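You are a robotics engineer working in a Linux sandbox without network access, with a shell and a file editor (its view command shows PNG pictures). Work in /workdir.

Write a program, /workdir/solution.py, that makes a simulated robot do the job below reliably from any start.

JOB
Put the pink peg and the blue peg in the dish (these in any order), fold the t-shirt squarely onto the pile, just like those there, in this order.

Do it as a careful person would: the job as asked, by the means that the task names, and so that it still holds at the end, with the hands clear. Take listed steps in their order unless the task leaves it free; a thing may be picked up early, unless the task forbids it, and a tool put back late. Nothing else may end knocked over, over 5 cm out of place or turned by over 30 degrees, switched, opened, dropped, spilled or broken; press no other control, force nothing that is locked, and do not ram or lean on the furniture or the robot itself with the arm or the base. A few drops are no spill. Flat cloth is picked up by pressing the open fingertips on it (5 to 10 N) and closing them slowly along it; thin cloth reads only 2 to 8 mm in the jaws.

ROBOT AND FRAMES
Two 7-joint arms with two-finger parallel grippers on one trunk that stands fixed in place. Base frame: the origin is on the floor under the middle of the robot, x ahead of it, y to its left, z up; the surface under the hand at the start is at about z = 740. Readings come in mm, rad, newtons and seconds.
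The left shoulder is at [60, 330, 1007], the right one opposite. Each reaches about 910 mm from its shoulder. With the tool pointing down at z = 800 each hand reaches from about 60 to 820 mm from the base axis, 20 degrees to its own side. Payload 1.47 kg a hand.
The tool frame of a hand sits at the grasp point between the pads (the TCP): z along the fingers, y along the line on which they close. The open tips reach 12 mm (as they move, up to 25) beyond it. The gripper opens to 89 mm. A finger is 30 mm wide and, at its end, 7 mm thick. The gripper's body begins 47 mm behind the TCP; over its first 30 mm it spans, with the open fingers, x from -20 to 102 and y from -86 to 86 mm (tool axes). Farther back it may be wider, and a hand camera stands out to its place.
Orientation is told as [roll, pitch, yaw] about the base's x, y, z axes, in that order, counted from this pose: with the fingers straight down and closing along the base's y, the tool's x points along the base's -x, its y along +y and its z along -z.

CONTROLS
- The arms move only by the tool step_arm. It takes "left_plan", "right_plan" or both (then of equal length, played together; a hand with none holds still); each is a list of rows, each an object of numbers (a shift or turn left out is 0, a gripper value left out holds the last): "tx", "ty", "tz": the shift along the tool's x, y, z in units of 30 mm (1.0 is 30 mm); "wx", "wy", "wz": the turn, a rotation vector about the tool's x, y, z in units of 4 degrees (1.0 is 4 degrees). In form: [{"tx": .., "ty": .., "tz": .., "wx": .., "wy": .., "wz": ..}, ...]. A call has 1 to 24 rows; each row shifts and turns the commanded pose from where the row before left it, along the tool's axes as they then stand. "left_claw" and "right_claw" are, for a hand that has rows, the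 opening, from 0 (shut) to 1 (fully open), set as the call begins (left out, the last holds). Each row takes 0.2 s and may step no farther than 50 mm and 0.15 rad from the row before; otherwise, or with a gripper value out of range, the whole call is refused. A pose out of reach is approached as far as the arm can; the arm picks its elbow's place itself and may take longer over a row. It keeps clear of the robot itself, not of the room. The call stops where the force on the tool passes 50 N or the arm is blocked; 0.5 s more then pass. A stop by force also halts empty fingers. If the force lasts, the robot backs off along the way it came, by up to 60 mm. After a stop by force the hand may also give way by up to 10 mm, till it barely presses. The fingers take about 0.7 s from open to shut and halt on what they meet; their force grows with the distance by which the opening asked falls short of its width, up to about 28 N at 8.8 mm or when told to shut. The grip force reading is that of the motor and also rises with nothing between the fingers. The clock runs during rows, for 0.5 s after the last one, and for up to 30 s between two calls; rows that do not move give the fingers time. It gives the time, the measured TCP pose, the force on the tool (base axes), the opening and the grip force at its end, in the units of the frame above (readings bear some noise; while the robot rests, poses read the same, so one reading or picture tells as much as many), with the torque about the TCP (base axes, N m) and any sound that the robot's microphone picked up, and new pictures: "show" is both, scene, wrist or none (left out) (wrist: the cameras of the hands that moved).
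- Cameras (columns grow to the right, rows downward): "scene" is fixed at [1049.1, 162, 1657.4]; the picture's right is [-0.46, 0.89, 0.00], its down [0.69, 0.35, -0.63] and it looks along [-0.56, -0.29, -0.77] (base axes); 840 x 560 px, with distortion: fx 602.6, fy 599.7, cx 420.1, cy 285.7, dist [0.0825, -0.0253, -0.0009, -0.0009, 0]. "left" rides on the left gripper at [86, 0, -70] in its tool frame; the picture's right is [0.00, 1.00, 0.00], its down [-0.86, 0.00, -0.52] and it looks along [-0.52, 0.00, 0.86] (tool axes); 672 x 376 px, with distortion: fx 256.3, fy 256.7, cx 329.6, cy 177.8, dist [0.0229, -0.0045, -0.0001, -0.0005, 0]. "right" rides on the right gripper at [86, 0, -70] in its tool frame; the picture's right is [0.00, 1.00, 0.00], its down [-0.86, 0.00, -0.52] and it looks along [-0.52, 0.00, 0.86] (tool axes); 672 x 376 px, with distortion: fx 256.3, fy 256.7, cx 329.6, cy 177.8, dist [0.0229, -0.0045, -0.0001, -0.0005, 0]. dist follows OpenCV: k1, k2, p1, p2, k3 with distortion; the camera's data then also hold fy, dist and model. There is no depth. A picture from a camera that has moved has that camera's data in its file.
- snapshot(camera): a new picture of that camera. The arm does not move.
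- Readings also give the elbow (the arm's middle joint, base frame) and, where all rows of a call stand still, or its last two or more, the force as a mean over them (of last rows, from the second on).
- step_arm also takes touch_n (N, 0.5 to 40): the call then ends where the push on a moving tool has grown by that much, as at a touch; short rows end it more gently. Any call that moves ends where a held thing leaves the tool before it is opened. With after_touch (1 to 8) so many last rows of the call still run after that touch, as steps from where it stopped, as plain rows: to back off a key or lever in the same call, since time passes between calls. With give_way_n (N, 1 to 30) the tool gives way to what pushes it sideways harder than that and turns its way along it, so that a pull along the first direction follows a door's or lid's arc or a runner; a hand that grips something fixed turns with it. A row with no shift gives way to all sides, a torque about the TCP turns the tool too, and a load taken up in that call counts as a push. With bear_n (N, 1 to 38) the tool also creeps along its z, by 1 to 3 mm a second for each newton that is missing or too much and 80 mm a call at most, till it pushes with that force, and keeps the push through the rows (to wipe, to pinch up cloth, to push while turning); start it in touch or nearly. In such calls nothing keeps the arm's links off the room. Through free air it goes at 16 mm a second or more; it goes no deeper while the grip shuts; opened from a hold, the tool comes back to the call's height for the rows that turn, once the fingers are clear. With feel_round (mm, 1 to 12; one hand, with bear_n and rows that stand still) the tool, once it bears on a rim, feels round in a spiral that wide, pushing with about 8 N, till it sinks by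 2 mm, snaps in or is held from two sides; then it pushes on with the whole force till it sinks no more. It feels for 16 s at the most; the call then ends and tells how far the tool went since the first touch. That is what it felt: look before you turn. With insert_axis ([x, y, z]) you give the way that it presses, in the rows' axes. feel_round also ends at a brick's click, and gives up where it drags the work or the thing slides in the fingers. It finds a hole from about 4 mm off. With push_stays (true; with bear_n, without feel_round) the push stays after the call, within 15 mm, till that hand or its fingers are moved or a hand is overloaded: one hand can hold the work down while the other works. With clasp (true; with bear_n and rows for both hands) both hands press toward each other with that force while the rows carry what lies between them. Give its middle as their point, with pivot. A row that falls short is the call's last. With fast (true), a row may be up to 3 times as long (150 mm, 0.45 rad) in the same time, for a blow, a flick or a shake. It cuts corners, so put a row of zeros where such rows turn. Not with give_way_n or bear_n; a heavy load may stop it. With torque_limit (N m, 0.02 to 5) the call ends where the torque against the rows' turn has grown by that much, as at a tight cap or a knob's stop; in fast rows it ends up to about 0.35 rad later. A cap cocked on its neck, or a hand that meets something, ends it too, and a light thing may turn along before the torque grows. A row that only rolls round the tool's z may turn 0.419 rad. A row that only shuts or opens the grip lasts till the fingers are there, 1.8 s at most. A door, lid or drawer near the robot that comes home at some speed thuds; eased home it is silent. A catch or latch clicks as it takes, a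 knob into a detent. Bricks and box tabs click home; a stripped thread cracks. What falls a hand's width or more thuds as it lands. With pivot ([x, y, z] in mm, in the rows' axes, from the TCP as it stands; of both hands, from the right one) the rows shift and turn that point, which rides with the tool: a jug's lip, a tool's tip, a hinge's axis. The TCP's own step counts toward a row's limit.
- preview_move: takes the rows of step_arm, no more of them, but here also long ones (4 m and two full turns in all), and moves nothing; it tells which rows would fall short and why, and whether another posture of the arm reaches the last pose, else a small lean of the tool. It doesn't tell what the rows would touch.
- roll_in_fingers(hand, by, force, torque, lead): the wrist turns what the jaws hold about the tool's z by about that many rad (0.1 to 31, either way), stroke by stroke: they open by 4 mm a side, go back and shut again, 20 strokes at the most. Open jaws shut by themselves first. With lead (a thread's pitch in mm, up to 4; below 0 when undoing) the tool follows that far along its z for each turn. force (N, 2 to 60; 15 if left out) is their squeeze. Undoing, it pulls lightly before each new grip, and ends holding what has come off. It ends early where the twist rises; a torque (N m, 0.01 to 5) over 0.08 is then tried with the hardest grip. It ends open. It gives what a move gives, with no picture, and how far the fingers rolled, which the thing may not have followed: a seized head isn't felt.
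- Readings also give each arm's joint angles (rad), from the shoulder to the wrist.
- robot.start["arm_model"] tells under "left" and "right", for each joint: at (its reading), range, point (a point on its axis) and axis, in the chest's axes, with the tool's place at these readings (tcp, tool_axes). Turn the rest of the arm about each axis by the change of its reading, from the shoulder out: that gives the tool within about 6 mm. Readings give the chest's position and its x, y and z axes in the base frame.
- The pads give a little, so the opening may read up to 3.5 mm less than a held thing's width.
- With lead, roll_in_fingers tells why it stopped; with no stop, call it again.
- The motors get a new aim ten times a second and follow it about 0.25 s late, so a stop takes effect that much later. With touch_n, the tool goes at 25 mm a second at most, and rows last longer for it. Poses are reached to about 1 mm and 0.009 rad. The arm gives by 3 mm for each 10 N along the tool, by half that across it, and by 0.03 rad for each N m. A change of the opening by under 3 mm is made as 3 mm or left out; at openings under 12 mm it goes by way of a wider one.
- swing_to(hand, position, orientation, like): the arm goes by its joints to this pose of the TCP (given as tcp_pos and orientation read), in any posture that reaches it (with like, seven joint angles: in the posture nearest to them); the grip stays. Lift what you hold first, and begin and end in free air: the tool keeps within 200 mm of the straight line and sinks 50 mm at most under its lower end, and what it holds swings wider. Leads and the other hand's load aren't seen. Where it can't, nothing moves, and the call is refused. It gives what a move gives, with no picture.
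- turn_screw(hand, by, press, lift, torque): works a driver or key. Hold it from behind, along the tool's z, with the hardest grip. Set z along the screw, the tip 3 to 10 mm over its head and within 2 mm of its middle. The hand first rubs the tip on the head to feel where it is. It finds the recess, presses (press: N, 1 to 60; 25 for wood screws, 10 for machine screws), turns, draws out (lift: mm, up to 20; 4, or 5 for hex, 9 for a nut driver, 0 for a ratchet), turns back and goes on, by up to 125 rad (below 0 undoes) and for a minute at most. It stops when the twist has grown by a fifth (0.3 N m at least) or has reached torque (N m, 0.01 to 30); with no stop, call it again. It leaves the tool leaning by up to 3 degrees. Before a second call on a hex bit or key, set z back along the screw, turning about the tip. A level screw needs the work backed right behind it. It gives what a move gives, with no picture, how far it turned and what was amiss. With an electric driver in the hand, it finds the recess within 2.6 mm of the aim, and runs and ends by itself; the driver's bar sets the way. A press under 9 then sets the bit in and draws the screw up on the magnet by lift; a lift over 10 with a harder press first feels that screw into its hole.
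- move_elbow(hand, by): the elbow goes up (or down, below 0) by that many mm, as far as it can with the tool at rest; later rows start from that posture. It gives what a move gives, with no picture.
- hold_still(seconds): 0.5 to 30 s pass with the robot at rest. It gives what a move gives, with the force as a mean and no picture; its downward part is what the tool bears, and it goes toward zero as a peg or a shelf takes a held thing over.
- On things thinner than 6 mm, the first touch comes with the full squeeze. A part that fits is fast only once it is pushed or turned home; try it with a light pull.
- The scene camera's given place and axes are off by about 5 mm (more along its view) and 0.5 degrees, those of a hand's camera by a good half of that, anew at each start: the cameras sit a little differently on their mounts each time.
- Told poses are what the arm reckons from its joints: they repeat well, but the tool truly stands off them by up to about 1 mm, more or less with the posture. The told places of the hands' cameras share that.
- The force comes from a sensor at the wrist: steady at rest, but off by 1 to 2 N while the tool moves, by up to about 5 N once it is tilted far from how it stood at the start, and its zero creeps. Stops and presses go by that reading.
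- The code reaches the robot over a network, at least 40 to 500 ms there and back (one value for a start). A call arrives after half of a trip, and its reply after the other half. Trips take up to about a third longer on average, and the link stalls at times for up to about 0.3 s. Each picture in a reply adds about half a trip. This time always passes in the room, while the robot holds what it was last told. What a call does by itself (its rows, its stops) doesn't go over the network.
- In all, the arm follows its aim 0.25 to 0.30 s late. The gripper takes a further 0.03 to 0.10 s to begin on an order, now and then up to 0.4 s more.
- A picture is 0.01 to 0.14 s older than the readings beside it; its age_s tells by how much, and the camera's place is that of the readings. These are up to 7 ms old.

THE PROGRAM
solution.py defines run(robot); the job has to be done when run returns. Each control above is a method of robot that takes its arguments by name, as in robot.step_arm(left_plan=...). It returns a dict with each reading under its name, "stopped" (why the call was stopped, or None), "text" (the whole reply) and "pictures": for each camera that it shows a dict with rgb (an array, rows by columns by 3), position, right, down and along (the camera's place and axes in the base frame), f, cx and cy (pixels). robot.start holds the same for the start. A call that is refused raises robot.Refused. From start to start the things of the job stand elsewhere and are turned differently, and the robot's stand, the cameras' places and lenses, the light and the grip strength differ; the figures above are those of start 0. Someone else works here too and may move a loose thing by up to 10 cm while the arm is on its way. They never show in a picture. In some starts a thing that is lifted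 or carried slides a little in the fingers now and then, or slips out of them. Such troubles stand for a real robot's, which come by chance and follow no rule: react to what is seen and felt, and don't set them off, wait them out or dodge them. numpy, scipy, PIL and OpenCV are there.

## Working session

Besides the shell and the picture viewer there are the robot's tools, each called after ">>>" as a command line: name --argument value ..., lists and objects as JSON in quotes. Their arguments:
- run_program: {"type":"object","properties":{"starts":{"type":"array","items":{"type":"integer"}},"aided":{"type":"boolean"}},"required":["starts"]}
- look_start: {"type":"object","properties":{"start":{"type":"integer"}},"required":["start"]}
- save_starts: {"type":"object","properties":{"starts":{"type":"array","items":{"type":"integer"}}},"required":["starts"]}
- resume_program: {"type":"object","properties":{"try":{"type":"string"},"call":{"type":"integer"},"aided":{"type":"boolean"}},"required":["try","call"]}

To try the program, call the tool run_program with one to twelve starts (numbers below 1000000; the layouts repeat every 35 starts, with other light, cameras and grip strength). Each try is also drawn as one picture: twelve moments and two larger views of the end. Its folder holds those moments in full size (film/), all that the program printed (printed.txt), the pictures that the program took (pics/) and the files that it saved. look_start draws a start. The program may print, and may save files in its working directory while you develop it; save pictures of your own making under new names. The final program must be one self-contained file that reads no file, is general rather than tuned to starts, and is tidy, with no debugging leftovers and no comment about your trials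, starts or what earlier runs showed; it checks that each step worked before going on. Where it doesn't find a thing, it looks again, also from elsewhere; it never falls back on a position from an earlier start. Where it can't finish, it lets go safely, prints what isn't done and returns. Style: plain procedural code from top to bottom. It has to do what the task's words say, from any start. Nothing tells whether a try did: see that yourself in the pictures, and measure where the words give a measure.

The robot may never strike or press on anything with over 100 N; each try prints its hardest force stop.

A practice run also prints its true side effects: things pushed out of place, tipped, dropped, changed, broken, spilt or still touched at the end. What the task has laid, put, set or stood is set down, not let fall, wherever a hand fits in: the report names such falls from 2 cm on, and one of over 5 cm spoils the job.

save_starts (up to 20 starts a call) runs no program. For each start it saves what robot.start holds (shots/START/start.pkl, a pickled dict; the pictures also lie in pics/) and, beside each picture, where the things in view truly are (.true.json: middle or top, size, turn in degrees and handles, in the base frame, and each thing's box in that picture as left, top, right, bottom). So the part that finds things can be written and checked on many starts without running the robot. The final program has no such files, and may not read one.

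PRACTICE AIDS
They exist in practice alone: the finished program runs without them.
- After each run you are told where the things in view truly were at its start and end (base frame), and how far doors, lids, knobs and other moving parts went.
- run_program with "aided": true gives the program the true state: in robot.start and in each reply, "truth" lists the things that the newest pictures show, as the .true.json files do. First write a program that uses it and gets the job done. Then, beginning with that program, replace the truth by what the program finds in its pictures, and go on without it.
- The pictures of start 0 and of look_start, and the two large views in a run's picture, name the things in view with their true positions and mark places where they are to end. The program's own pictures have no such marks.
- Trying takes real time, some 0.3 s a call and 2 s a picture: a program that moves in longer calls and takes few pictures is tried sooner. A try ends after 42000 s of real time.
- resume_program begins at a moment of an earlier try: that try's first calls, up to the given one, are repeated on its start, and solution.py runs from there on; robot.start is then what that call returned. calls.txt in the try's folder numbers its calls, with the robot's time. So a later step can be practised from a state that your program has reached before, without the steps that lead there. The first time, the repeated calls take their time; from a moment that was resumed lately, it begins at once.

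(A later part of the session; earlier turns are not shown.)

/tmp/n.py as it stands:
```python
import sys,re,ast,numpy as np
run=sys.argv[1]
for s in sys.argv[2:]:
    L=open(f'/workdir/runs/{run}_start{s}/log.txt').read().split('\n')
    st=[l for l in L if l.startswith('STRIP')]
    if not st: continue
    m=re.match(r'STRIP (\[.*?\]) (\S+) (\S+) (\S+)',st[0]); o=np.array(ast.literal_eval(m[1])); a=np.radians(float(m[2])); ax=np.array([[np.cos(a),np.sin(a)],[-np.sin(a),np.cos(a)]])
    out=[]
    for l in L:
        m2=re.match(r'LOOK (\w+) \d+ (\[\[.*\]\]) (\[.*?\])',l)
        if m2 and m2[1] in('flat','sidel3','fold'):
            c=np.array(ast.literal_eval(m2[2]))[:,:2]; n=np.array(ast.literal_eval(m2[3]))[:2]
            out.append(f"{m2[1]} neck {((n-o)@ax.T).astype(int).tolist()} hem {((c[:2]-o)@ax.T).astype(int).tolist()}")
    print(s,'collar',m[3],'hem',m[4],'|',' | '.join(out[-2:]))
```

View /workdir/viz/a.jpg

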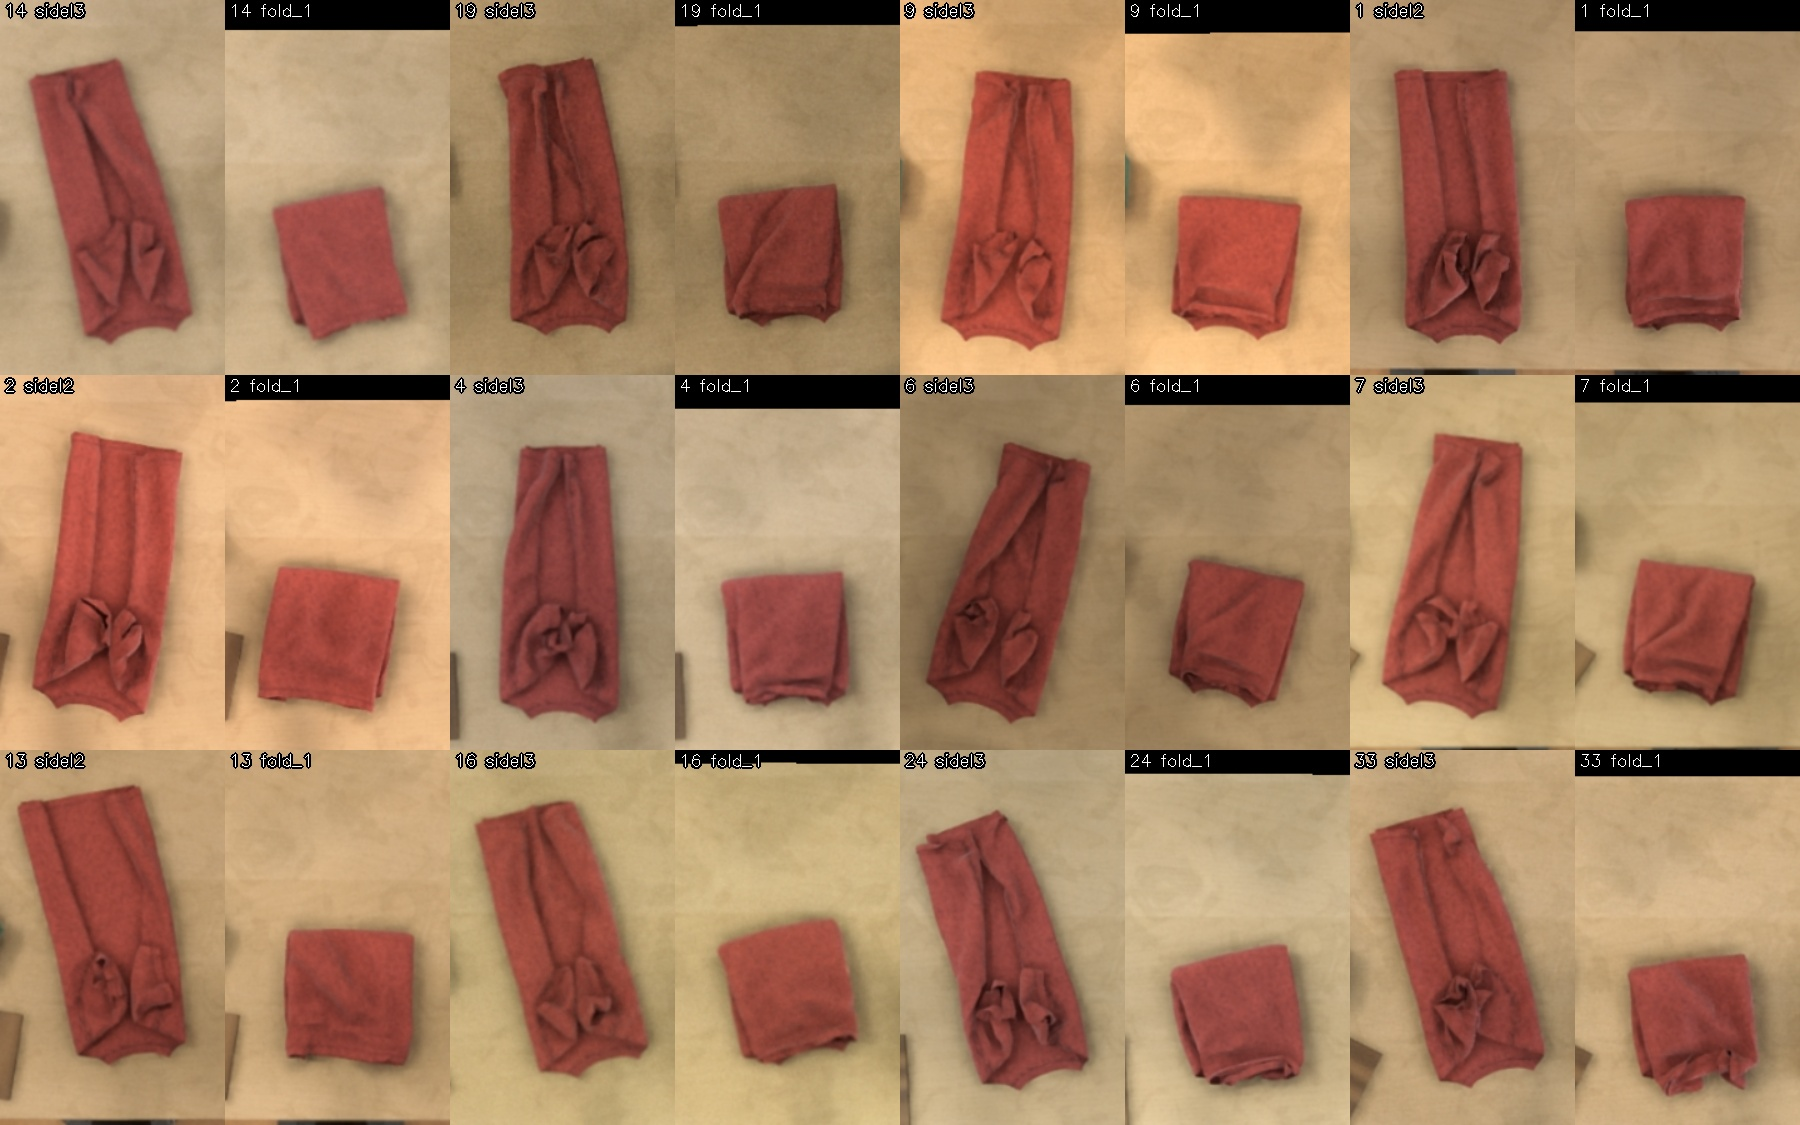

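```bash
cd /workdir
python /tmp/n.py 014 14 19 9 1 2 4 6 7 13 16 24 33; for s in 24 33 6; do sed -n '/^STRIP/,/^END/p' runs/014_start$s/log.txt | grep -E '^(STRIP|PACKET|#.*step)' | sed 's/stopped.*/STOP/; s/, /,/g; s/real=[0-9]*//' | cut -c1-150; done
```

```text
14 collar -209.6 hem 232.8 | sidel3 neck [-194, -5] hem [[216, 27], [199, -5]] | fold neck [-176, -5] hem [[-187, 6], [-174, -43]]
19 collar -205.3 hem 223.5 | sidel3 neck [-193, -11] hem [[198, 38], [209, 9]] | fold neck [-177, -9] hem [[-155, 7], [-169, -28]]
9 collar -211.3 hem 221.5 | sidel3 neck [-204, -2] hem [[196, 34], [199, -11]] | fold neck [-186, -3] hem [[-166, 9], [-163, -14]]
1 collar -211.6 hem 222.5 | flat neck [-205, -8] hem [[211, 157], [208, -155]] | fold neck [-183, -4] hem [[-181, 40], [-171, -19]]
2 collar -214.5 hem 225.0 | flat neck [-202, -10] hem [[208, 163], [218, -152]] | fold neck [-179, -5] hem [[-206, 55], [-189, -20]]
4 collar -209.1 hem 228.9 | sidel3 neck [-197, -6] hem [[211, -3], [203, -23]] | fold neck [-174, -16] hem [[-165, -10], [-154, -29]]
6 collar -205.2 hem 221.8 | sidel3 neck [-200, -8] hem [[202, 9], [189, -28]] | fold neck [-174, -6] hem [[-161, 3], [-172, -15]]
7 collar -209.4 hem 230.6 | sidel3 neck [-195, -12] hem [[211, 0], [192, -41]] | fold neck [-174, -16] hem [[-178, -4], [-151, -27]]
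13 collar -216.2 hem 218.4 | flat neck [-209, -3] hem [[205, 175], [215, -144]] | fold neck [-199, 7] hem [[-204, 75], [-217, -33]]
16 collar -211.9 hem 221.1 | sidel3 neck [-200, -15] hem [[201, 10], [200, -23]] | fold neck [-181, -10] hem [[-172, 8], [-167, -35]]
24 collar -211.1 hem 218.8 | sidel3 neck [-194, -25] hem [[198, 15], [204, -3]] | fold neck [-186, -19] hem [[-186, -2], [-202, -24]]
33 collar -204.0 hem 230.4 | sidel3 neck [-186, -18] hem [[211, 22], [184, -51]] | fold neck [-186, -6] hem [[-205, 9], [-226, -61]]
STRIP [499.5,-0.3] 14.7 -211.1 218.8 94.7 -62.0 [205.8,217.6]
#151 step t=249.4  l [680,121,789,105,0,0] F[0.1,0.5,0.6] w44.0 r [719,7,790,-95,2,23] F[-0.3,0.7,-0.7] w44.3  
#152 step t=251.4  l [681,120,768,105,0,0] F[-0.1,0.4,1.9] w44.3 STOP
#153 step t=253.3  r [719,7,771,-95,2,23] F[0.2,0.7,0.8] w44.3 STOP
#154 step t=254.1  l [681,121,768,105,0,0] F[0.3,0.3,3.2] w44.3 r [720,7,771,-95,2,23] F[-0.1,0.7,2.2] w44.3  
#155 step t=256.8  l [681,121,769,105,0,0] F[0.4,-0.1,4.5] w5.3 r [720,8,772,-95,2,23] F[-1.5,1.0,3.4] w4.7  
#156 step t=261.0  l [332,14,776,105,1,0] F[-1.7,4.1,2.8] w5.3 r [350,-96,777,-95,1,1] F[4.1,-2.3,6.6] w4.7  
#157 step t=262.0  l [332,14,775,105,0,0] F[-0.7,2.4,-0.6] w34.4 r [348,-97,774,-95,0,0] F[0.5,-1.7,2.0] w33.5  
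#158 step t=263.6  l [307,7,894,105,0,-1] F[0.6,5.4,0.1] w34.4 r [321,-104,891,-95,0,0] F[-0.5,-4.7,0.1] w33.5  
#161 step t=271.9  r [357,-21,1219,0,31,0] F[0.1,0.6,-1.2] w88.7  
PACKET [500.7,-5.1] 11.4 212.3 [177.7,189.8,198.1,196.9,188.3] PILE [354.5,-349.6] 9.9 [364.0,-353.0,771.0] -80.0
#169 step t=291.5  l [474,53,808,102,0,0] F[0.7,0.4,0.3] w44.3 r [503,-68,809,-79,0,0] F[0.3,0.4,-0.4] w44.3  
#170 step t=294.1  l [475,53,773,101,0,0] F[0.0,0.5,3.1] w44.3 STOP
#171 step t=296.6  r [503,-68,774,-79,0,0] F[0.3,0.5,1.4] w44.3 STOP
#172 step t=297.4  l [475,53,773,101,0,0] F[0.5,0.3,4.2] w44.3 r [503,-68,773,-79,0,0] F[0.1,0.2,3.2] w44.3  
#173 step t=299.0  l [474,52,774,101,0,0] F[-0.2,0.0,4.5] w8.4 r [503,-67,774,-78,0,0] F[-0.6,-0.1,5.6] w8.1  
#174 step t=301.7  l [390,36,1064,101,0,0] F[0.6,0.1,0.1] w8.1 r [415,-86,1066,-78,0,0] F[0.0,0.2,-1.2] w7.8  
#175 step t=304.5  l [469,-260,1054,100,12,-16] F[0.8,-1.2,0.2] w8.1 r [494,-388,1052,-80,0,0] F[-0.2,2.1,-0.4] w7.8  
#177 step t=309.0  l [260,-304,827,97,0,0] F[0.9,0.3,1.0] w8.1 r [284,-425,827,-80,-5,2] F[0.9,0.3,0.0] w7.8  
#178 step t=310.4  l [261,-303,827,98,0,0] F[0.0,0.3,0.7] w44.0 r [284,-425,827,-80,-5,2] F[0.2,0.0,-0.5] w43.7  
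#179 step t=312.0  l [235,-308,944,98,0,0] F[0.2,0.6,-0.5] w44.0 r [258,-430,945,-80,-5,2] F[0.0,0.5,-0.6] w43.7  
#182 step t=319.8  r [290,-350,1140,0,31,0] F[0.1,0.6,-1.1] w88.7  
STRIP [499.3,76.5] 14.9 -204.0 230.4 93.1 -64.0 [220.1,220.4]
#172 step t=281.2  l [693,202,789,105,0,0] F[0.3,0.2,0.2] w44.5 r [719,83,791,-115,11,23] F[0.2,-0.2,-0.3] w44.5  
#173 step t=283.2  l [694,202,768,105,0,0] F[0.2,0.2,1.8] w44.5 STOP
#174 step t=285.2  r [719,84,774,-115,11,23] F[0.5,0.3,1.7] w44.5 STOP
#175 step t=286.1  l [694,202,767,105,0,0] F[-0.4,0.4,3.2] w44.5 r [719,84,773,-115,11,23] F[-0.1,0.0,3.4] w44.5  
#176 step t=288.1  l [694,201,768,105,0,0] F[-0.7,-0.4,5.2] w4.3 r [718,85,774,-115,11,23] F[0.3,0.7,4.3] w5.9  
#177 step t=292.4  l [333,90,776,105,0,0] F[0.8,0.6,4.0] w4.3 r [362,-18,780,-115,0,0] F[2.5,0.8,7.2] w5.9  
#178 step t=294.5  l [333,90,776,105,1,0] F[-0.4,0.3,0.5] w34.0 r [363,-17,782,-115,0,1] F[0.0,0.2,0.3] w34.0  
#179 step t=296.3  l [308,84,893,105,0,0] F[0.2,0.3,-0.1] w34.4 r [337,-24,896,-115,0,0] F[0.3,-0.1,0.0] w34.0  
#182 step t=304.5  l [357,56,1220,0,31,0] F[-0.4,-0.7,-0.1] w88.7  
#186 step t=311.1  r [306,-271,1220,0,31,0] F[0.2,0.2,0.3] w88.7  
PACKET [504.7,55.4] 6.2 210.7 [169.0,191.5,193.5,191.3,185.1] PILE [370.9,-272.1] -18.8 [375.0,-276.0,771.0] -110.0
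#192 step t=320.8  l [470,113,808,96,0,0] F[-0.1,0.7,0.1] w44.5 r [486,-9,809,-84,0,0] F[0.3,0.2,0.3] w43.9  
#193 step t=323.4  l [471,114,773,96,0,0] F[0.0,0.3,1.9] w44.5 STOP
#194 step t=326.1  r [487,-9,773,-84,0,0] F[0.0,0.3,2.1] w43.9 STOP
#195 step t=327.1  l [471,114,772,96,0,0] F[0.0,0.8,3.3] w44.5 r [487,-9,772,-84,0,0] F[0.4,0.0,4.4] w43.9  
#196 step t=329.0  l [471,113,773,96,0,0] F[-0.5,-0.6,4.2] w7.9 r [488,-8,773,-84,0,0] F[0.3,0.5,6.4] w8.5  
#197 step t=331.7  l [383,105,1065,96,0,0] F[0.5,0.2,-0.5] w7.6 r [397,-18,1065,-84,0,0] F[0.1,0.5,-0.5] w7.6  
#198 step t=335.0  l [510,-249,1053,71,14,-18] F[-0.8,0.2,0.4] w7.6 r [474,-373,1052,-109,0,0] F[-0.1,0.6,-0.3] w7.2  
#200 step t=339.7  l [313,-187,827,71,0,0] F[0.7,-0.1,1.6] w7.6 r [277,-303,828,-109,-12,-2] F[1.1,0.3,0.4] w7.2  
#201 step t=341.0  l [312,-186,827,71,0,0] F[0.0,0.2,0.7] w43.6 r [277,-303,828,-109,-12,-2] F[0.3,0.1,0.6] w44.5  
#202 step t=342.8  l [288,-178,945,71,0,0] F[0.1,0.3,-0.1] w43.6 r [252,-295,947,-109,-12,-2] F[0.4,0.0,0.0] w44.5  
#205 step t=351.0  r [306,-272,1140,0,31,0] F[0.1,0.3,0.2] w88.7  
STRIP [487.0,220.9] -16.9 -205.2 221.8 78.4 -67.1 [212.4,217.1]
#167 step t=337.1  l [708,215,790,73,0,0] F[0.2,-0.1,0.4] w44.2 r [679,105,792,-107,6,19] F[0.3,0.2,-0.3] w44.2  
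#168 step t=339.4  l [708,216,769,73,0,0] F[-0.4,-0.4,1.5] w44.5 STOP
#169 step t=341.8  r [678,104,769,-107,6,19] F[0.5,-0.1,0.7] w44.2 STOP
#170 step t=343.0  l [708,216,768,73,0,0] F[-0.1,0.4,3.1] w44.5 r [679,104,769,-107,6,19] F[0.5,-0.2,2.2] w44.2  
#171 step t=344.6  l [708,215,769,73,0,0] F[-1.1,0.1,4.5] w3.5 r [678,105,770,-107,6,19] F[-0.5,0.3,4.1] w3.2  
#172 step t=349.0  l [358,318,777,73,1,-1] F[0.1,3.9,4.8] w3.5 r [323,215,777,-106,0,1] F[2.5,-4.7,5.3] w3.2  
#173 step t=350.6  l [355,319,774,73,0,-1] F[-1.3,3.8,1.5] w33.6 r [320,216,775,-106,0,1] F[-0.1,-3.2,3.8] w33.9  
#174 step t=352.6  l [331,325,892,73,0,-1] F[-0.2,6.3,0.6] w33.6 r [295,222,890,-106,0,0] F[0.6,-6.2,-1.1] w33.9  
#177 step t=361.4  l [346,244,1220,0,31,0] F[0.8,0.6,0.5] w89.0  
#181 step t=369.7  r [332,-109,1220,0,31,0] F[0.4,0.3,-0.1] w88.3  
PACKET [490.0,230.8] -13.6 210.0 [178.0,185.3,187.2,185.3,183.4] PILE [396.2,-108.6] 4.8 [396.0,-109.0,771.0] -86.0
#187 step t=381.4  l [516,288,808,77,0,0] F[0.1,0.1,-0.3] w44.5 r [493,166,809,-103,0,0] F[0.3,0.3,0.1] w44.2  
#188 step t=384.3  l [517,288,775,77,0,0] F[0.0,0.4,1.4] w44.5 STOP
#189 step t=387.3  r [492,167,774,-104,0,0] F[0.2,0.2,2.1] w44.2 STOP
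#190 step t=388.6  l [517,288,774,77,0,0] F[-0.1,0.4,2.4] w44.5 r [492,167,773,-104,0,0] F[0.7,0.1,3.6] w44.2  
#191 step t=394.6  l [518,288,776,77,0,0] F[0.1,0.4,4.1] w7.0 r [492,168,774,-103,0,0] F[-0.1,1.4,5.1] w5.8  
#192 step t=398.4  l [433,308,1065,76,0,0] F[0.1,0.0,-0.8] w6.4 r [403,186,1065,-104,1,2] F[0.1,0.3,-0.5] w5.8  
#193 step t=402.0  l [522,-36,1050,95,0,0] F[0.1,0.4,-0.4] w6.1 r [531,-159,1049,-85,0,0] F[0.2,0.4,-0.4] w5.8  
#195 step t=407.0  l [307,-54,828,95,0,0] F[0.7,0.2,0.4] w6.1 r [320,-178,826,-85,0,0] F[1.1,0.4,0.9] w5.8  
#196 step t=408.6  l [308,-54,827,95,0,0] F[0.3,0.4,-0.2] w44.2 r [320,-178,826,-85,0,0] F[0.5,0.4,0.2] w43.5  
#197 step t=410.6  l [281,-56,946,95,0,0] F[0.4,0.1,-0.2] w44.2 r [294,-180,945,-85,0,0] F[0.4,0.1,0.1] w43.5  
#200 step t=419.1  r [331,-109,1140,0,31,0] F[0.2,0.2,-0.3] w88.3  
```

```bash
cd /workdir && ls && wc -l src/*.py && cat src/a_motion.py
```

```text
__pycache__
build.sh
dev
mk.sh
pics
runs
shots
solution.py
src
start0
viz
  251 src/a_motion.py
  150 src/b_see.py
   96 src/c_pegs.py
  191 src/d_cloth.py
  372 src/e_shirt.py
   36 src/z_dry.py
   88 src/z_exp8.py
   14 src/z_pegtest.py
 1198 total
"""Puts both pegs in the dish, then spreads the t-shirt, folds it and lays it on the pile.

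Lengths are in mm and angles in degrees, in the base frame. A pose is the vector
[x, y, z, heading, lean_x, lean_y]: the TCP, the direction in which the hand's camera
stands out, and how far the fingers lean away from straight down.
"""
import os, time, pickle  #dev
import cv2
import numpy as np
from scipy import stats
from scipy.spatial.transform import Rotation

TABLE = 740.0
SHOULDER = {"left": np.array([60.0, 330.0, 1007.0]), "right": np.array([60.0, -330.0, 1007.0])}
OUTWARD = {"left": 1, "right": -1}
OTHER = {"left": "right", "right": "left"}
TOOL_DOWN = np.diag([-1.0, 1.0, -1.0])
UPPER_ARM, FOREARM = 297.7, 351.2
WRIST_REACH = 624.0
FULL_OPENING = 89.0
CLEAR = TABLE + 165
BOTH = ("left", "right")

PEG_OPENING = 35.0
NEAR_LIMIT = 265.0                      # no cloth is laid nearer to the robot
INSET = 9.0                             # how far inside its tip a sleeve is pinched
PILE_LENGTH, PILE_WIDTH, PILE_TOP = 229.0, 189.0, TABLE + 42
CREASE, HEM_CREASE = 91.0, 65.0         # the side creases' distance from the middle line
FOLD_AT = 235.0                         # the cross fold's distance from the collar
GRIP_HALF = 62.0                        # half the hands' distance on the packet

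now = {}


def note(*a):  #dev
    with open("log.txt", "a") as f: print(*[np.round(x, 1).tolist() if isinstance(x, (np.ndarray, float)) else x for x in a], file=f)  #dev
def start_no(): return int(os.getcwd().split("start")[-1].split("_")[0])  #dev
def true(name): return now["truth"].get(name, {})  #dev
# ---------------------------------------------------------------- geometry

def wrap(angle):
    return (angle + 180) % 360 - 180


def bearing(v):
    return float(np.degrees(np.arctan2(v[1], v[0])))


def unit(angle):
    return np.array([np.cos(np.radians(angle)), np.sin(np.radians(angle))])


def length(v):
    return float(np.linalg.norm(v))


def tilt(lean):
    return Rotation.from_rotvec([lean[1], -lean[0], 0], degrees=True).as_matrix()


def tool_axes(heading, lean):
    return tilt(lean) @ Rotation.from_euler("z", heading - 180, degrees=True).as_matrix() @ TOOL_DOWN


def raised(pose, by):
    return pose + [0, 0, by, 0, 0, 0]


# ---------------------------------------------------------------- moving

def call(name, **arguments):
    t0 = time.time()  #dev
    reply = getattr(now["robot"], name)(**arguments)
    if "left_tcp_pos" in reply:
        now["reading"] = reply
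    now["n"] += 1  #dev
    for t in reply.get("truth") or []: now["truth"][t["name"]] = t  #dev
    r = now["reading"]  #dev
    note("#%d %s t=%.1f real=%.0f" % (now["n"], name[:4], r["t"], time.time() - t0), *[f"{h[0]} {np.round(pose_of(h)).astype(int).tolist()} F{r[h + '_wrist_force']} w{r[h + '_gripper_width']}" for h in SHOULDER if h + "_plan" in arguments], (reply.get("stopped") or "")[:100], "PIC" if reply.get("pictures") else "")  #dev
    return reply


def force_on(hand):
    return np.array(now["reading"][hand + "_wrist_force"], float)


def opening_of(hand):
    return now["reading"][hand + "_gripper_width"]


def pose_of(hand):
    """The measured pose, its heading unwound as the last joint stands."""
    reading = now["reading"]
    place = np.array(reading[hand + "_tcp_pos"], float)
    axes = Rotation.from_euler("xyz", reading[hand + "_orientation"]).as_matrix() @ TOOL_DOWN
    slant = np.degrees(np.arccos(np.clip(-axes[2, 2], -1, 1)))
    lean = slant * unit(bearing(axes[:, 2]))
    heading = bearing((tilt(lean).T @ axes)[:, 0])
    wound = bearing(place - SHOULDER[hand]) + OUTWARD[hand] * np.degrees(reading[hand + "_joint angles"][6])
    return np.array([*place, wound + wrap(heading - wound), *lean])


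def make_pose(hand, place, heading, lean):
    """A pose with that heading, or the nearest one that doesn't wind the last joint past its stop."""
    arm = bearing(np.asarray(place) - SHOULDER[hand])
    return np.array([*place, np.clip(heading, arm - 170, arm + 170), *lean], float)


def wrist_of(hand, pose):
    """The wrist's distance out from the shoulder and its height over it."""
    fingers = tilt(pose[4:]) @ [0, 0, -1]
    flange = pose[:3] - 247 * fingers - SHOULDER[hand]
    aside = flange - (flange @ fingers) * fingers
    wrist = flange - 76 * aside / length(aside)
    return length(wrist[:2]), wrist[2]


def overreach(hand, pose):
    """How far the wrist would be beyond the arm's reach (below 0: within it)."""
    return np.hypot(*wrist_of(hand, pose)) - WRIST_REACH


def cramp(hand, pose):
    """How much too close the wrist would come to the shoulder's axis (below 0: far enough)."""
    out, up = wrist_of(hand, pose)
    return 165 + 0.3 * max(0.0, up) - out


def higher(hand, pose, by):
    """The pose raised, and leaning farther out where the arm would not reach it otherwise."""
    pose = raised(pose, by)
    while overreach(hand, pose) > 5 and length(pose[4:]) < 75:
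        pose[4:] += 2 * unit(bearing(pose[:3] - SHOULDER[hand]))
    return pose


def plain_posture(hand, pose):
    """Joint angles for the pose with the elbow straight above the arm's line."""
    out, up = wrist_of(hand, pose)
    span = min(np.hypot(out, up), UPPER_ARM + FOREARM - 1)
    arm = bearing(pose[:3] - SHOULDER[hand])
    shoulder = np.arctan2(out, up) - 0.177 - np.arccos((UPPER_ARM ** 2 + span ** 2 - FOREARM ** 2) / (2 * UPPER_ARM * span))
    elbow = 3.542 - np.arccos((UPPER_ARM ** 2 + FOREARM ** 2 - span ** 2) / (2 * UPPER_ARM * FOREARM))
    wrist = np.pi - shoulder - elbow - np.radians(pose[4:] @ unit(arm))
    side = OUTWARD[hand]
    return [float(q) for q in (-side * np.radians(arm), shoulder, 0, elbow, 0, wrist, side * np.radians(pose[3] - arm))]


def tip_reach(opening):
    return float(np.interp(opening, [0, 18, 31, 45, 67, 89], [24.2, 25.1, 24.9, 23.6, 19.5, 12]))


def tips_at(hand, xy, z, heading, opening=0.0, level=False):
    """The most upright pose with the fingertips at xy, z; level keeps both tips equally high."""
    away = bearing(np.asarray(xy) - SHOULDER[hand][:2])
    if level:
        away = heading if abs(wrap(heading - away)) < 90 else heading + 180

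    def leaning(slant):
        lean = slant * unit(away)
        place = np.array([*xy, z]) - tool_axes(heading, lean)[:, 2] * tip_reach(opening)
        return make_pose(hand, place + [0, 0, 10 * np.sin(np.radians(abs(slant)))], heading, lean)

    if cramp(hand, leaning(0)) > 0:
        fault, slants = cramp, np.arange(0, -36, -2.5)
    else:
        fault, slants = overreach, np.arange(0, 56 if z < TABLE + 150 else 76, 2.5)
    return min(map(leaning, slants), key=lambda pose: max(0.0, fault(hand, pose)))


def jaw_heading(hand, xy, closing, near=None):
    """Of the two headings that close the jaws along `closing`, the one nearer to `near` or to the arm's line."""
    if near is None:
        near = bearing(np.asarray(xy) - SHOULDER[hand][:2])
    return near + wrap(2 * (closing + 90 - near)) / 2


def move(paths, step=45.0, opening=None, **options):
    """Takes the hands through their poses together, in rows of at most `step`."""
    paths = {hand: np.atleast_2d(path) for hand, path in paths.items()}
    stations = {hand: [pose_of(hand)] for hand in paths}
    for hand in paths:
        if force_on(hand)[2] > 2.5:
            stations[hand][0][2] -= 0.3 * force_on(hand)[2]
    turn_step = 22 if options.get("fast") else 7.8
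    for goals in zip(*paths.values()):
        legs = [goal - stations[hand][-1] for hand, goal in zip(paths, goals)]
        count = max(max(length(leg[:3]) / step, (abs(leg[3]) + length(leg[4:])) / turn_step) for leg in legs)
        count = max(1, int(np.ceil(count)))
        for hand, leg in zip(paths, legs):
            begin = stations[hand][-1]
            stations[hand] += [begin + leg * k / count for k in range(1, count + 1)]
    rows = {hand: [] for hand in paths}
    for hand, poses in stations.items():
        for a, b in zip(poses, poses[1:]):
            axes = tool_axes(a[3], a[4:])
            turn = Rotation.from_matrix(axes.T @ tool_axes(b[3], b[4:])).as_rotvec(degrees=True)
            values = [*(axes.T @ (b[:3] - a[:3]) / 30), *(turn / 4)]
            rows[hand].append(dict(zip(("tx", "ty", "tz", "wx", "wy", "wz"), map(float, values))))
    if opening is not None:
        options.update({hand + "_claw": min(1.0, opening / FULL_OPENING) for hand in paths})
    for first in range(0, len(rows[hand]), 24):
        reply = call("step_arm", **{hand + "_plan": rows[hand][first:first + 24] for hand in paths}, **options)
        if reply["stopped"]:
            return False
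    for h in paths:  #dev
        if length(pose_of(h)[:3] - paths[h][-1][:3]) > 8: note("   SHORT", h, paths[h][-1], pose_of(h), now["reading"][h + "_joint angles"])  #dev
    return all(length(pose_of(hand)[:3] - paths[hand][-1][:3]) < 15 for hand in paths)


def set_jaws(hands, opening):
    call("step_arm", **{hand + "_plan": [{"tx": 0.0}] for hand in hands},
         **{hand + "_claw": opening / FULL_OPENING for hand in hands})


def lift(hands, by, **options):
    return move({hand: higher(hand, pose_of(hand), by) for hand in hands}, **options)


def feel_down(hand, lowest, push=3.0):
    """Lowers the hand till it touches, at most to the pose `lowest`. True if it touched."""
    move({hand: lowest}, step=5, touch_n=push)
    return bool(now["reading"]["stopped"])


def swing(hand, goal):
    """Takes an empty hand clear of the table and on to the pose, the arm ending in its plain posture."""
    if length(pose_of(hand) - goal) < 8:
        return True
    if pose_of(hand)[2] < CLEAR - 30:
        lift([hand], CLEAR - pose_of(hand)[2])
    orientation = Rotation.from_matrix(tool_axes(goal[3], goal[4:]) @ TOOL_DOWN).as_euler("xyz")
    try:
        call("swing_to", hand=hand, position=goal[:3].tolist(), orientation=orientation.tolist(),
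             like=plain_posture(hand, goal))
    except now["robot"].Refused as refusal:
        note("REFUSED", hand, goal, str(refusal)[:200])  #dev
        return move({hand: goal})
    return length(pose_of(hand)[:3] - goal[:3]) < 15


def approach(hand, pose):
    """Brings an empty hand to stand above the pose."""
    return swing(hand, higher(hand, pose, max(0.0, CLEAR - pose[2])))


def park(hand):
    side = OUTWARD[hand]
    swing(hand, make_pose(hand, [400, 680 * side, 1020], 45 * side, [0, 0]))
```

```bash
cd /workdir && cat src/b_see.py src/c_pegs.py
```

```text
# ---------------------------------------------------------------- seeing

CELL = 2.0
CORNER = np.array([150.0, -1000.0])
MAP_SIZE = (450, 1100)


def to_cells(points):
    return (np.asarray(points, float) - CORNER) / CELL


def to_table(cells):
    return np.asarray(cells, float) * CELL + CORNER


def view_pose(hand, xy, height):
    """A pose from which the hand's camera looks straight down on xy, or as nearly so as the arm reaches."""
    place = np.array([max(xy[0] - 65, 290), xy[1]])
    for slant in np.arange(31, 56, 1.0):
        pose = make_pose(hand, [*place, TABLE + height], 0, [slant, 0])
        if overreach(hand, pose) <= 0:
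            break
        place = place - 12 * unit(bearing(place - SHOULDER[hand][:2]))
    return pose


def picture(camera):
    """A new picture, with each pixel's colour relative to the table's: log red/green, log blue/green, log green."""
    shot = dict(call("snapshot", camera=camera)["pictures"][camera])
    now["shot"] = shot  #dev
    return with_tints(shot)


def with_tints(shot):
    logs = np.log(cv2.GaussianBlur(shot["rgb"].astype(np.float32), (0, 0), 0.7) + 6)
    tints = np.dstack([logs[..., 0] - logs[..., 1], logs[..., 2] - logs[..., 1], logs[..., 1]])
    seen = flatten(shot, tints, TABLE)[::4, 20:380:4].reshape(-1, 3)
    seen = seen[np.isfinite(seen[:, 0])]
    wood = np.array([0.15, -0.28, 5.1])
    for spread in (0.22, 0.12, 0.08):
        close = (np.abs(seen - wood) < [spread, spread, 3 * spread]).all(axis=1)
        if close.sum() > 30:
            wood = np.median(seen[close], axis=0)
    shot["tints"] = (tints - wood).astype(np.float32)
    return shot


def flatten(shot, image, z):
    """The image as a map of the level plane at z (columns along x, rows along y); nan where unseen."""
    x, y = np.meshgrid(*[CORNER[k] + CELL * np.arange(MAP_SIZE[k], dtype=np.float32) for k in (0, 1)])
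    offset = np.dstack([x, y, np.full_like(x, z)]) - np.float32(shot["position"])
    u, v, depth = (offset @ np.float32(shot[axis]) for axis in ("right", "down", "along"))
    u, v = u / np.maximum(depth, 1), v / np.maximum(depth, 1)
    square = np.minimum(u * u + v * v, 3)
    k1, k2, p1, p2, k3 = shot.get("dist", [0] * 5)
    radial = 1 + square * (k1 + square * (k2 + square * k3))
    column = shot["cx"] + shot["f"] * (u * radial + 2 * p1 * u * v + p2 * (square + 2 * u * u))
    row = shot["cy"] + shot.get("fy", shot["f"]) * (v * radial + p1 * (square + 2 * v * v) + 2 * p2 * u * v)
    column[square >= 3] = -10
    return cv2.remap(image, column.astype(np.float32), row.astype(np.float32), cv2.INTER_LINEAR,
                     borderValue=(np.nan,) * 3)


def colour_mask(shot, colour, z):
    tints = flatten(shot, shot["tints"], z)
    red, blue, light = tints[..., 0], tints[..., 1], tints[..., 2]
    mask = {"red": (red > 0.24) & (blue > -0.12) & (blue < 0.12 + 0.45 * red),
            "pink": (red > 0.18) & (blue > 0.17 + 0.35 * red),
            "blue": (red < -0.25) & (blue > 0.42) & (blue > 0.15 - 0.6 * red),
            "green": (red < -0.24) & (blue < 0.15 - 0.6 * red) & (light > -1.3),
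            "yellow": (blue < -0.27) & (red < 0.14) & (red > -0.2) & (light > -0.8)}[colour]
    return mask.astype(np.uint8), np.isnan(red)


def patches(shot, colour, z, least):
    """The patches of that colour from `least` mm² on, the largest first."""
    mask, unseen = colour_mask(shot, colour, z)
    mask = cv2.medianBlur(mask, 3)
    mask = cv2.morphologyEx(mask, cv2.MORPH_CLOSE, np.ones((5, 5)))
    unseen = cv2.dilate(unseen.astype(np.uint8), np.ones((5, 5)))
    found = []
    for contour in cv2.findContours(mask, cv2.RETR_EXTERNAL, cv2.CHAIN_APPROX_NONE)[0]:
        area = cv2.contourArea(contour) * CELL ** 2
        if area >= least:
            outline = to_table(contour[:, 0])
            middle, sides, angle = cv2.minAreaRect(outline.astype(np.float32))
            found.append({"outline": outline, "area": area, "middle": np.array(middle),
                          "long": max(sides) + CELL, "short": min(sides) + CELL,
                          "axis": (angle if sides[0] > sides[1] else angle + 90) % 180,
                          "cut": bool(unseen[contour[:, 0, 1], contour[:, 0, 0]].any())})
    return sorted(found, key=lambda patch: -patch["area"])


def distance_inside(patch, xy):
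    return cv2.pointPolygonTest(patch["outline"].astype(np.float32), tuple(map(float, xy)), True)


def see_peg(shot, colour):
    piles = patches(shot, "yellow", TABLE + 20, 8000)
    for patch in patches(shot, colour, TABLE + 16, 500):
        if (70 < patch["long"] < 135 and patch["short"] < 36 and not patch["cut"]
                and all(distance_inside(pile, patch["middle"]) < -40 for pile in piles)):
            return patch
    return None


def see_dish(shot):
    for patch in patches(shot, "green", TABLE + 40, 3500):
        if 125 < patch["long"] < 200 and 70 < patch["short"] < 135 and not patch["cut"]:
            return patch
    return None


def see_pile(shot):
    for patch in patches(shot, "yellow", TABLE + 38, 25000):
        if patch["long"] < 290 and patch["area"] > 0.75 * patch["long"] * patch["short"] and not patch["cut"]:
            return patch
    return None


def look(xy, height=480):
    """A picture of the table about xy, with the other arm out of the way."""
    hand = nearer_hand(xy)
    park(OTHER[hand])
    swing(hand, view_pose(hand, xy, height))
    if opening_of(hand) < FULL_OPENING - 5:
        set_jaws([hand], FULL_OPENING)
    return picture(hand)


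def nearer_hand(xy):
    return "left" if xy[1] > 0 else "right"


def search(see, hint):
    """Looks for a thing about `hint` and then over the whole table. Gives what `see` finds, or None."""
    places = [(480, y) for y in (400, -400, 0, 700, -650)] + [(720, y) for y in (-400, 400, 0)]
    for xy in [hint] + sorted(places, key=lambda place: length(np.subtract(place, hint))):
        found = see(look(xy))
        if found is not None:
            return found
    return see(picture("scene"))


def dump(tag, xy):  #dev
    shot = now["shot"]; now["k"] = now.get("k", 0) + 1; c = int((xy[1] + 1000) / 2); c = min(max(c, 150), 950)  #dev
    im = np.nan_to_num(flatten(shot, shot["rgb"].astype("f4"), 785 if tag[0] == "p" else 745)[c - 150:c + 150, 10:350]).astype("u1")  #dev
    cv2.imwrite("x_%s_%02d.png" % (tag, now["k"]), cv2.flip(cv2.transpose(im), -1)[..., ::-1])  #dev
    t = true("red t-shirt")  #dev
    note("LOOK", tag, now["k"], *([np.array(t["own_corners"]).astype(int), np.array(t["neck"]).astype(int), t["lies_open"], t["top_z"]] if t else []))  #dev
# ---------------------------------------------------------------- the pegs

def hover_over(hand, thing, see, height, opening):
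    """Follows a thing till the hand stands over it, headed along it, and the camera confirms its place."""
    for _ in range(4):
        heading = jaw_heading(hand, thing["middle"], thing["axis"] + 90)
        pose = tips_at(hand, thing["middle"], TABLE + height, heading, opening, level=True)
        if holds_peg(hand) or length(pose_of(hand) - pose) < 60:
            move({hand: pose})
        else:
            swing(hand, pose)
        seen = see(picture(hand))
        if seen is None:
            return None
        steady = length(seen["middle"] - thing["middle"]) < 15 and abs(wrap(2 * (seen["axis"] - thing["axis"]))) < 24
        thing = seen
        if steady:
            return thing
    return None


def holds_peg(hand):
    return 9 < opening_of(hand) < 24


def pick_peg(hand, peg, colour):
    park(OTHER[hand])
    set_jaws([hand], PEG_OPENING)
    peg = hover_over(hand, peg, lambda shot: see_peg(shot, colour), 120, PEG_OPENING)
    if peg is None:
        return False
    note("PEG", colour, peg["middle"], peg["axis"], peg["long"], peg["short"], true(colour + " peg").get("centre"), true(colour + " peg").get("yaw"))  #dev
    heading = jaw_heading(hand, peg["middle"], peg["axis"] + 90, near=pose_of(hand)[3])
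    grasp = tips_at(hand, peg["middle"], TABLE, heading, PEG_OPENING, level=True)
    move({hand: [raised(grasp, 60), raised(grasp, 30)]})
    feel_down(hand, raised(grasp, -4))
    height = pose_of(hand)[2] - grasp[2]
    if height < 17:
        lift([hand], 2.5 if height < 10 else 0.5)
        set_jaws([hand], 0)
    lift([hand], 110)
    return holds_peg(hand)


def place_peg(hand, dish, aside):
    """Sets the held peg down in the dish, `aside` from its middle line. False if the dish isn't there."""
    dish = hover_over(hand, dish, see_dish, 170, 16)
    if dish is None:
        return False
    note("DISH", dish["middle"], dish["axis"], dish["long"], dish["short"], true("dish").get("centre"), true("dish").get("yaw"))  #dev
    if holds_peg(hand):
        across = unit(dish["axis"] + 90)
        spot = dish["middle"] + aside * across * np.sign(across @ unit(now["dish_side"]))
        heading = jaw_heading(hand, spot, dish["axis"] + 90, near=pose_of(hand)[3])
        set_down(hand, tips_at(hand, spot, TABLE, heading, 16, level=True))
    return True


def set_down(hand, floor):
    move({hand: [raised(floor, 80), raised(floor, 50)]})
    feel_down(hand, raised(floor, -4))
    set_jaws([hand], 25)
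    lift([hand], 110)


def peg_in_dish(peg, dish):
    ends = [peg["middle"] + k * 40 * unit(peg["axis"]) - dish["middle"] for k in (-1, 1)]
    return all(abs(end @ unit(dish["axis"])) < 72 and abs(end @ unit(dish["axis"] + 90)) < 42 for end in ends)


def put_peg_in_dish(colour, aside):
    """True once the peg is seen lying in the dish."""
    for attempt in range(6):
        dish = search(see_dish, now["dish"])
        if dish is None:
            return False
        now["dish"] = dish["middle"]
        now.setdefault("dish_side", dish["axis"] + 90)
        see = lambda shot: see_peg(shot, colour)
        peg = see(picture(nearer_hand(dish["middle"]))) or search(see, dish["middle"] - [150, 0])
        if peg is None:
            return False
        now["mat"].setdefault(colour, peg["middle"])
        if peg_in_dish(peg, dish):
            return True
        hand = nearer_hand((peg["middle"] + dish["middle"]) / 2)
        if attempt < 5 and pick_peg(hand, peg, colour) and not place_peg(hand, dish, aside):
            move({hand: view_pose(hand, dish["middle"], 420)})
            dish = see_dish(picture(hand))
            if dish is None or not place_peg(hand, dish, aside):
                back = tips_at(hand, peg["middle"], TABLE, jaw_heading(hand, peg["middle"], peg["axis"] + 90), 16, level=True)
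                move({hand: raised(back, 130)})
                set_down(hand, back)
    return False
```

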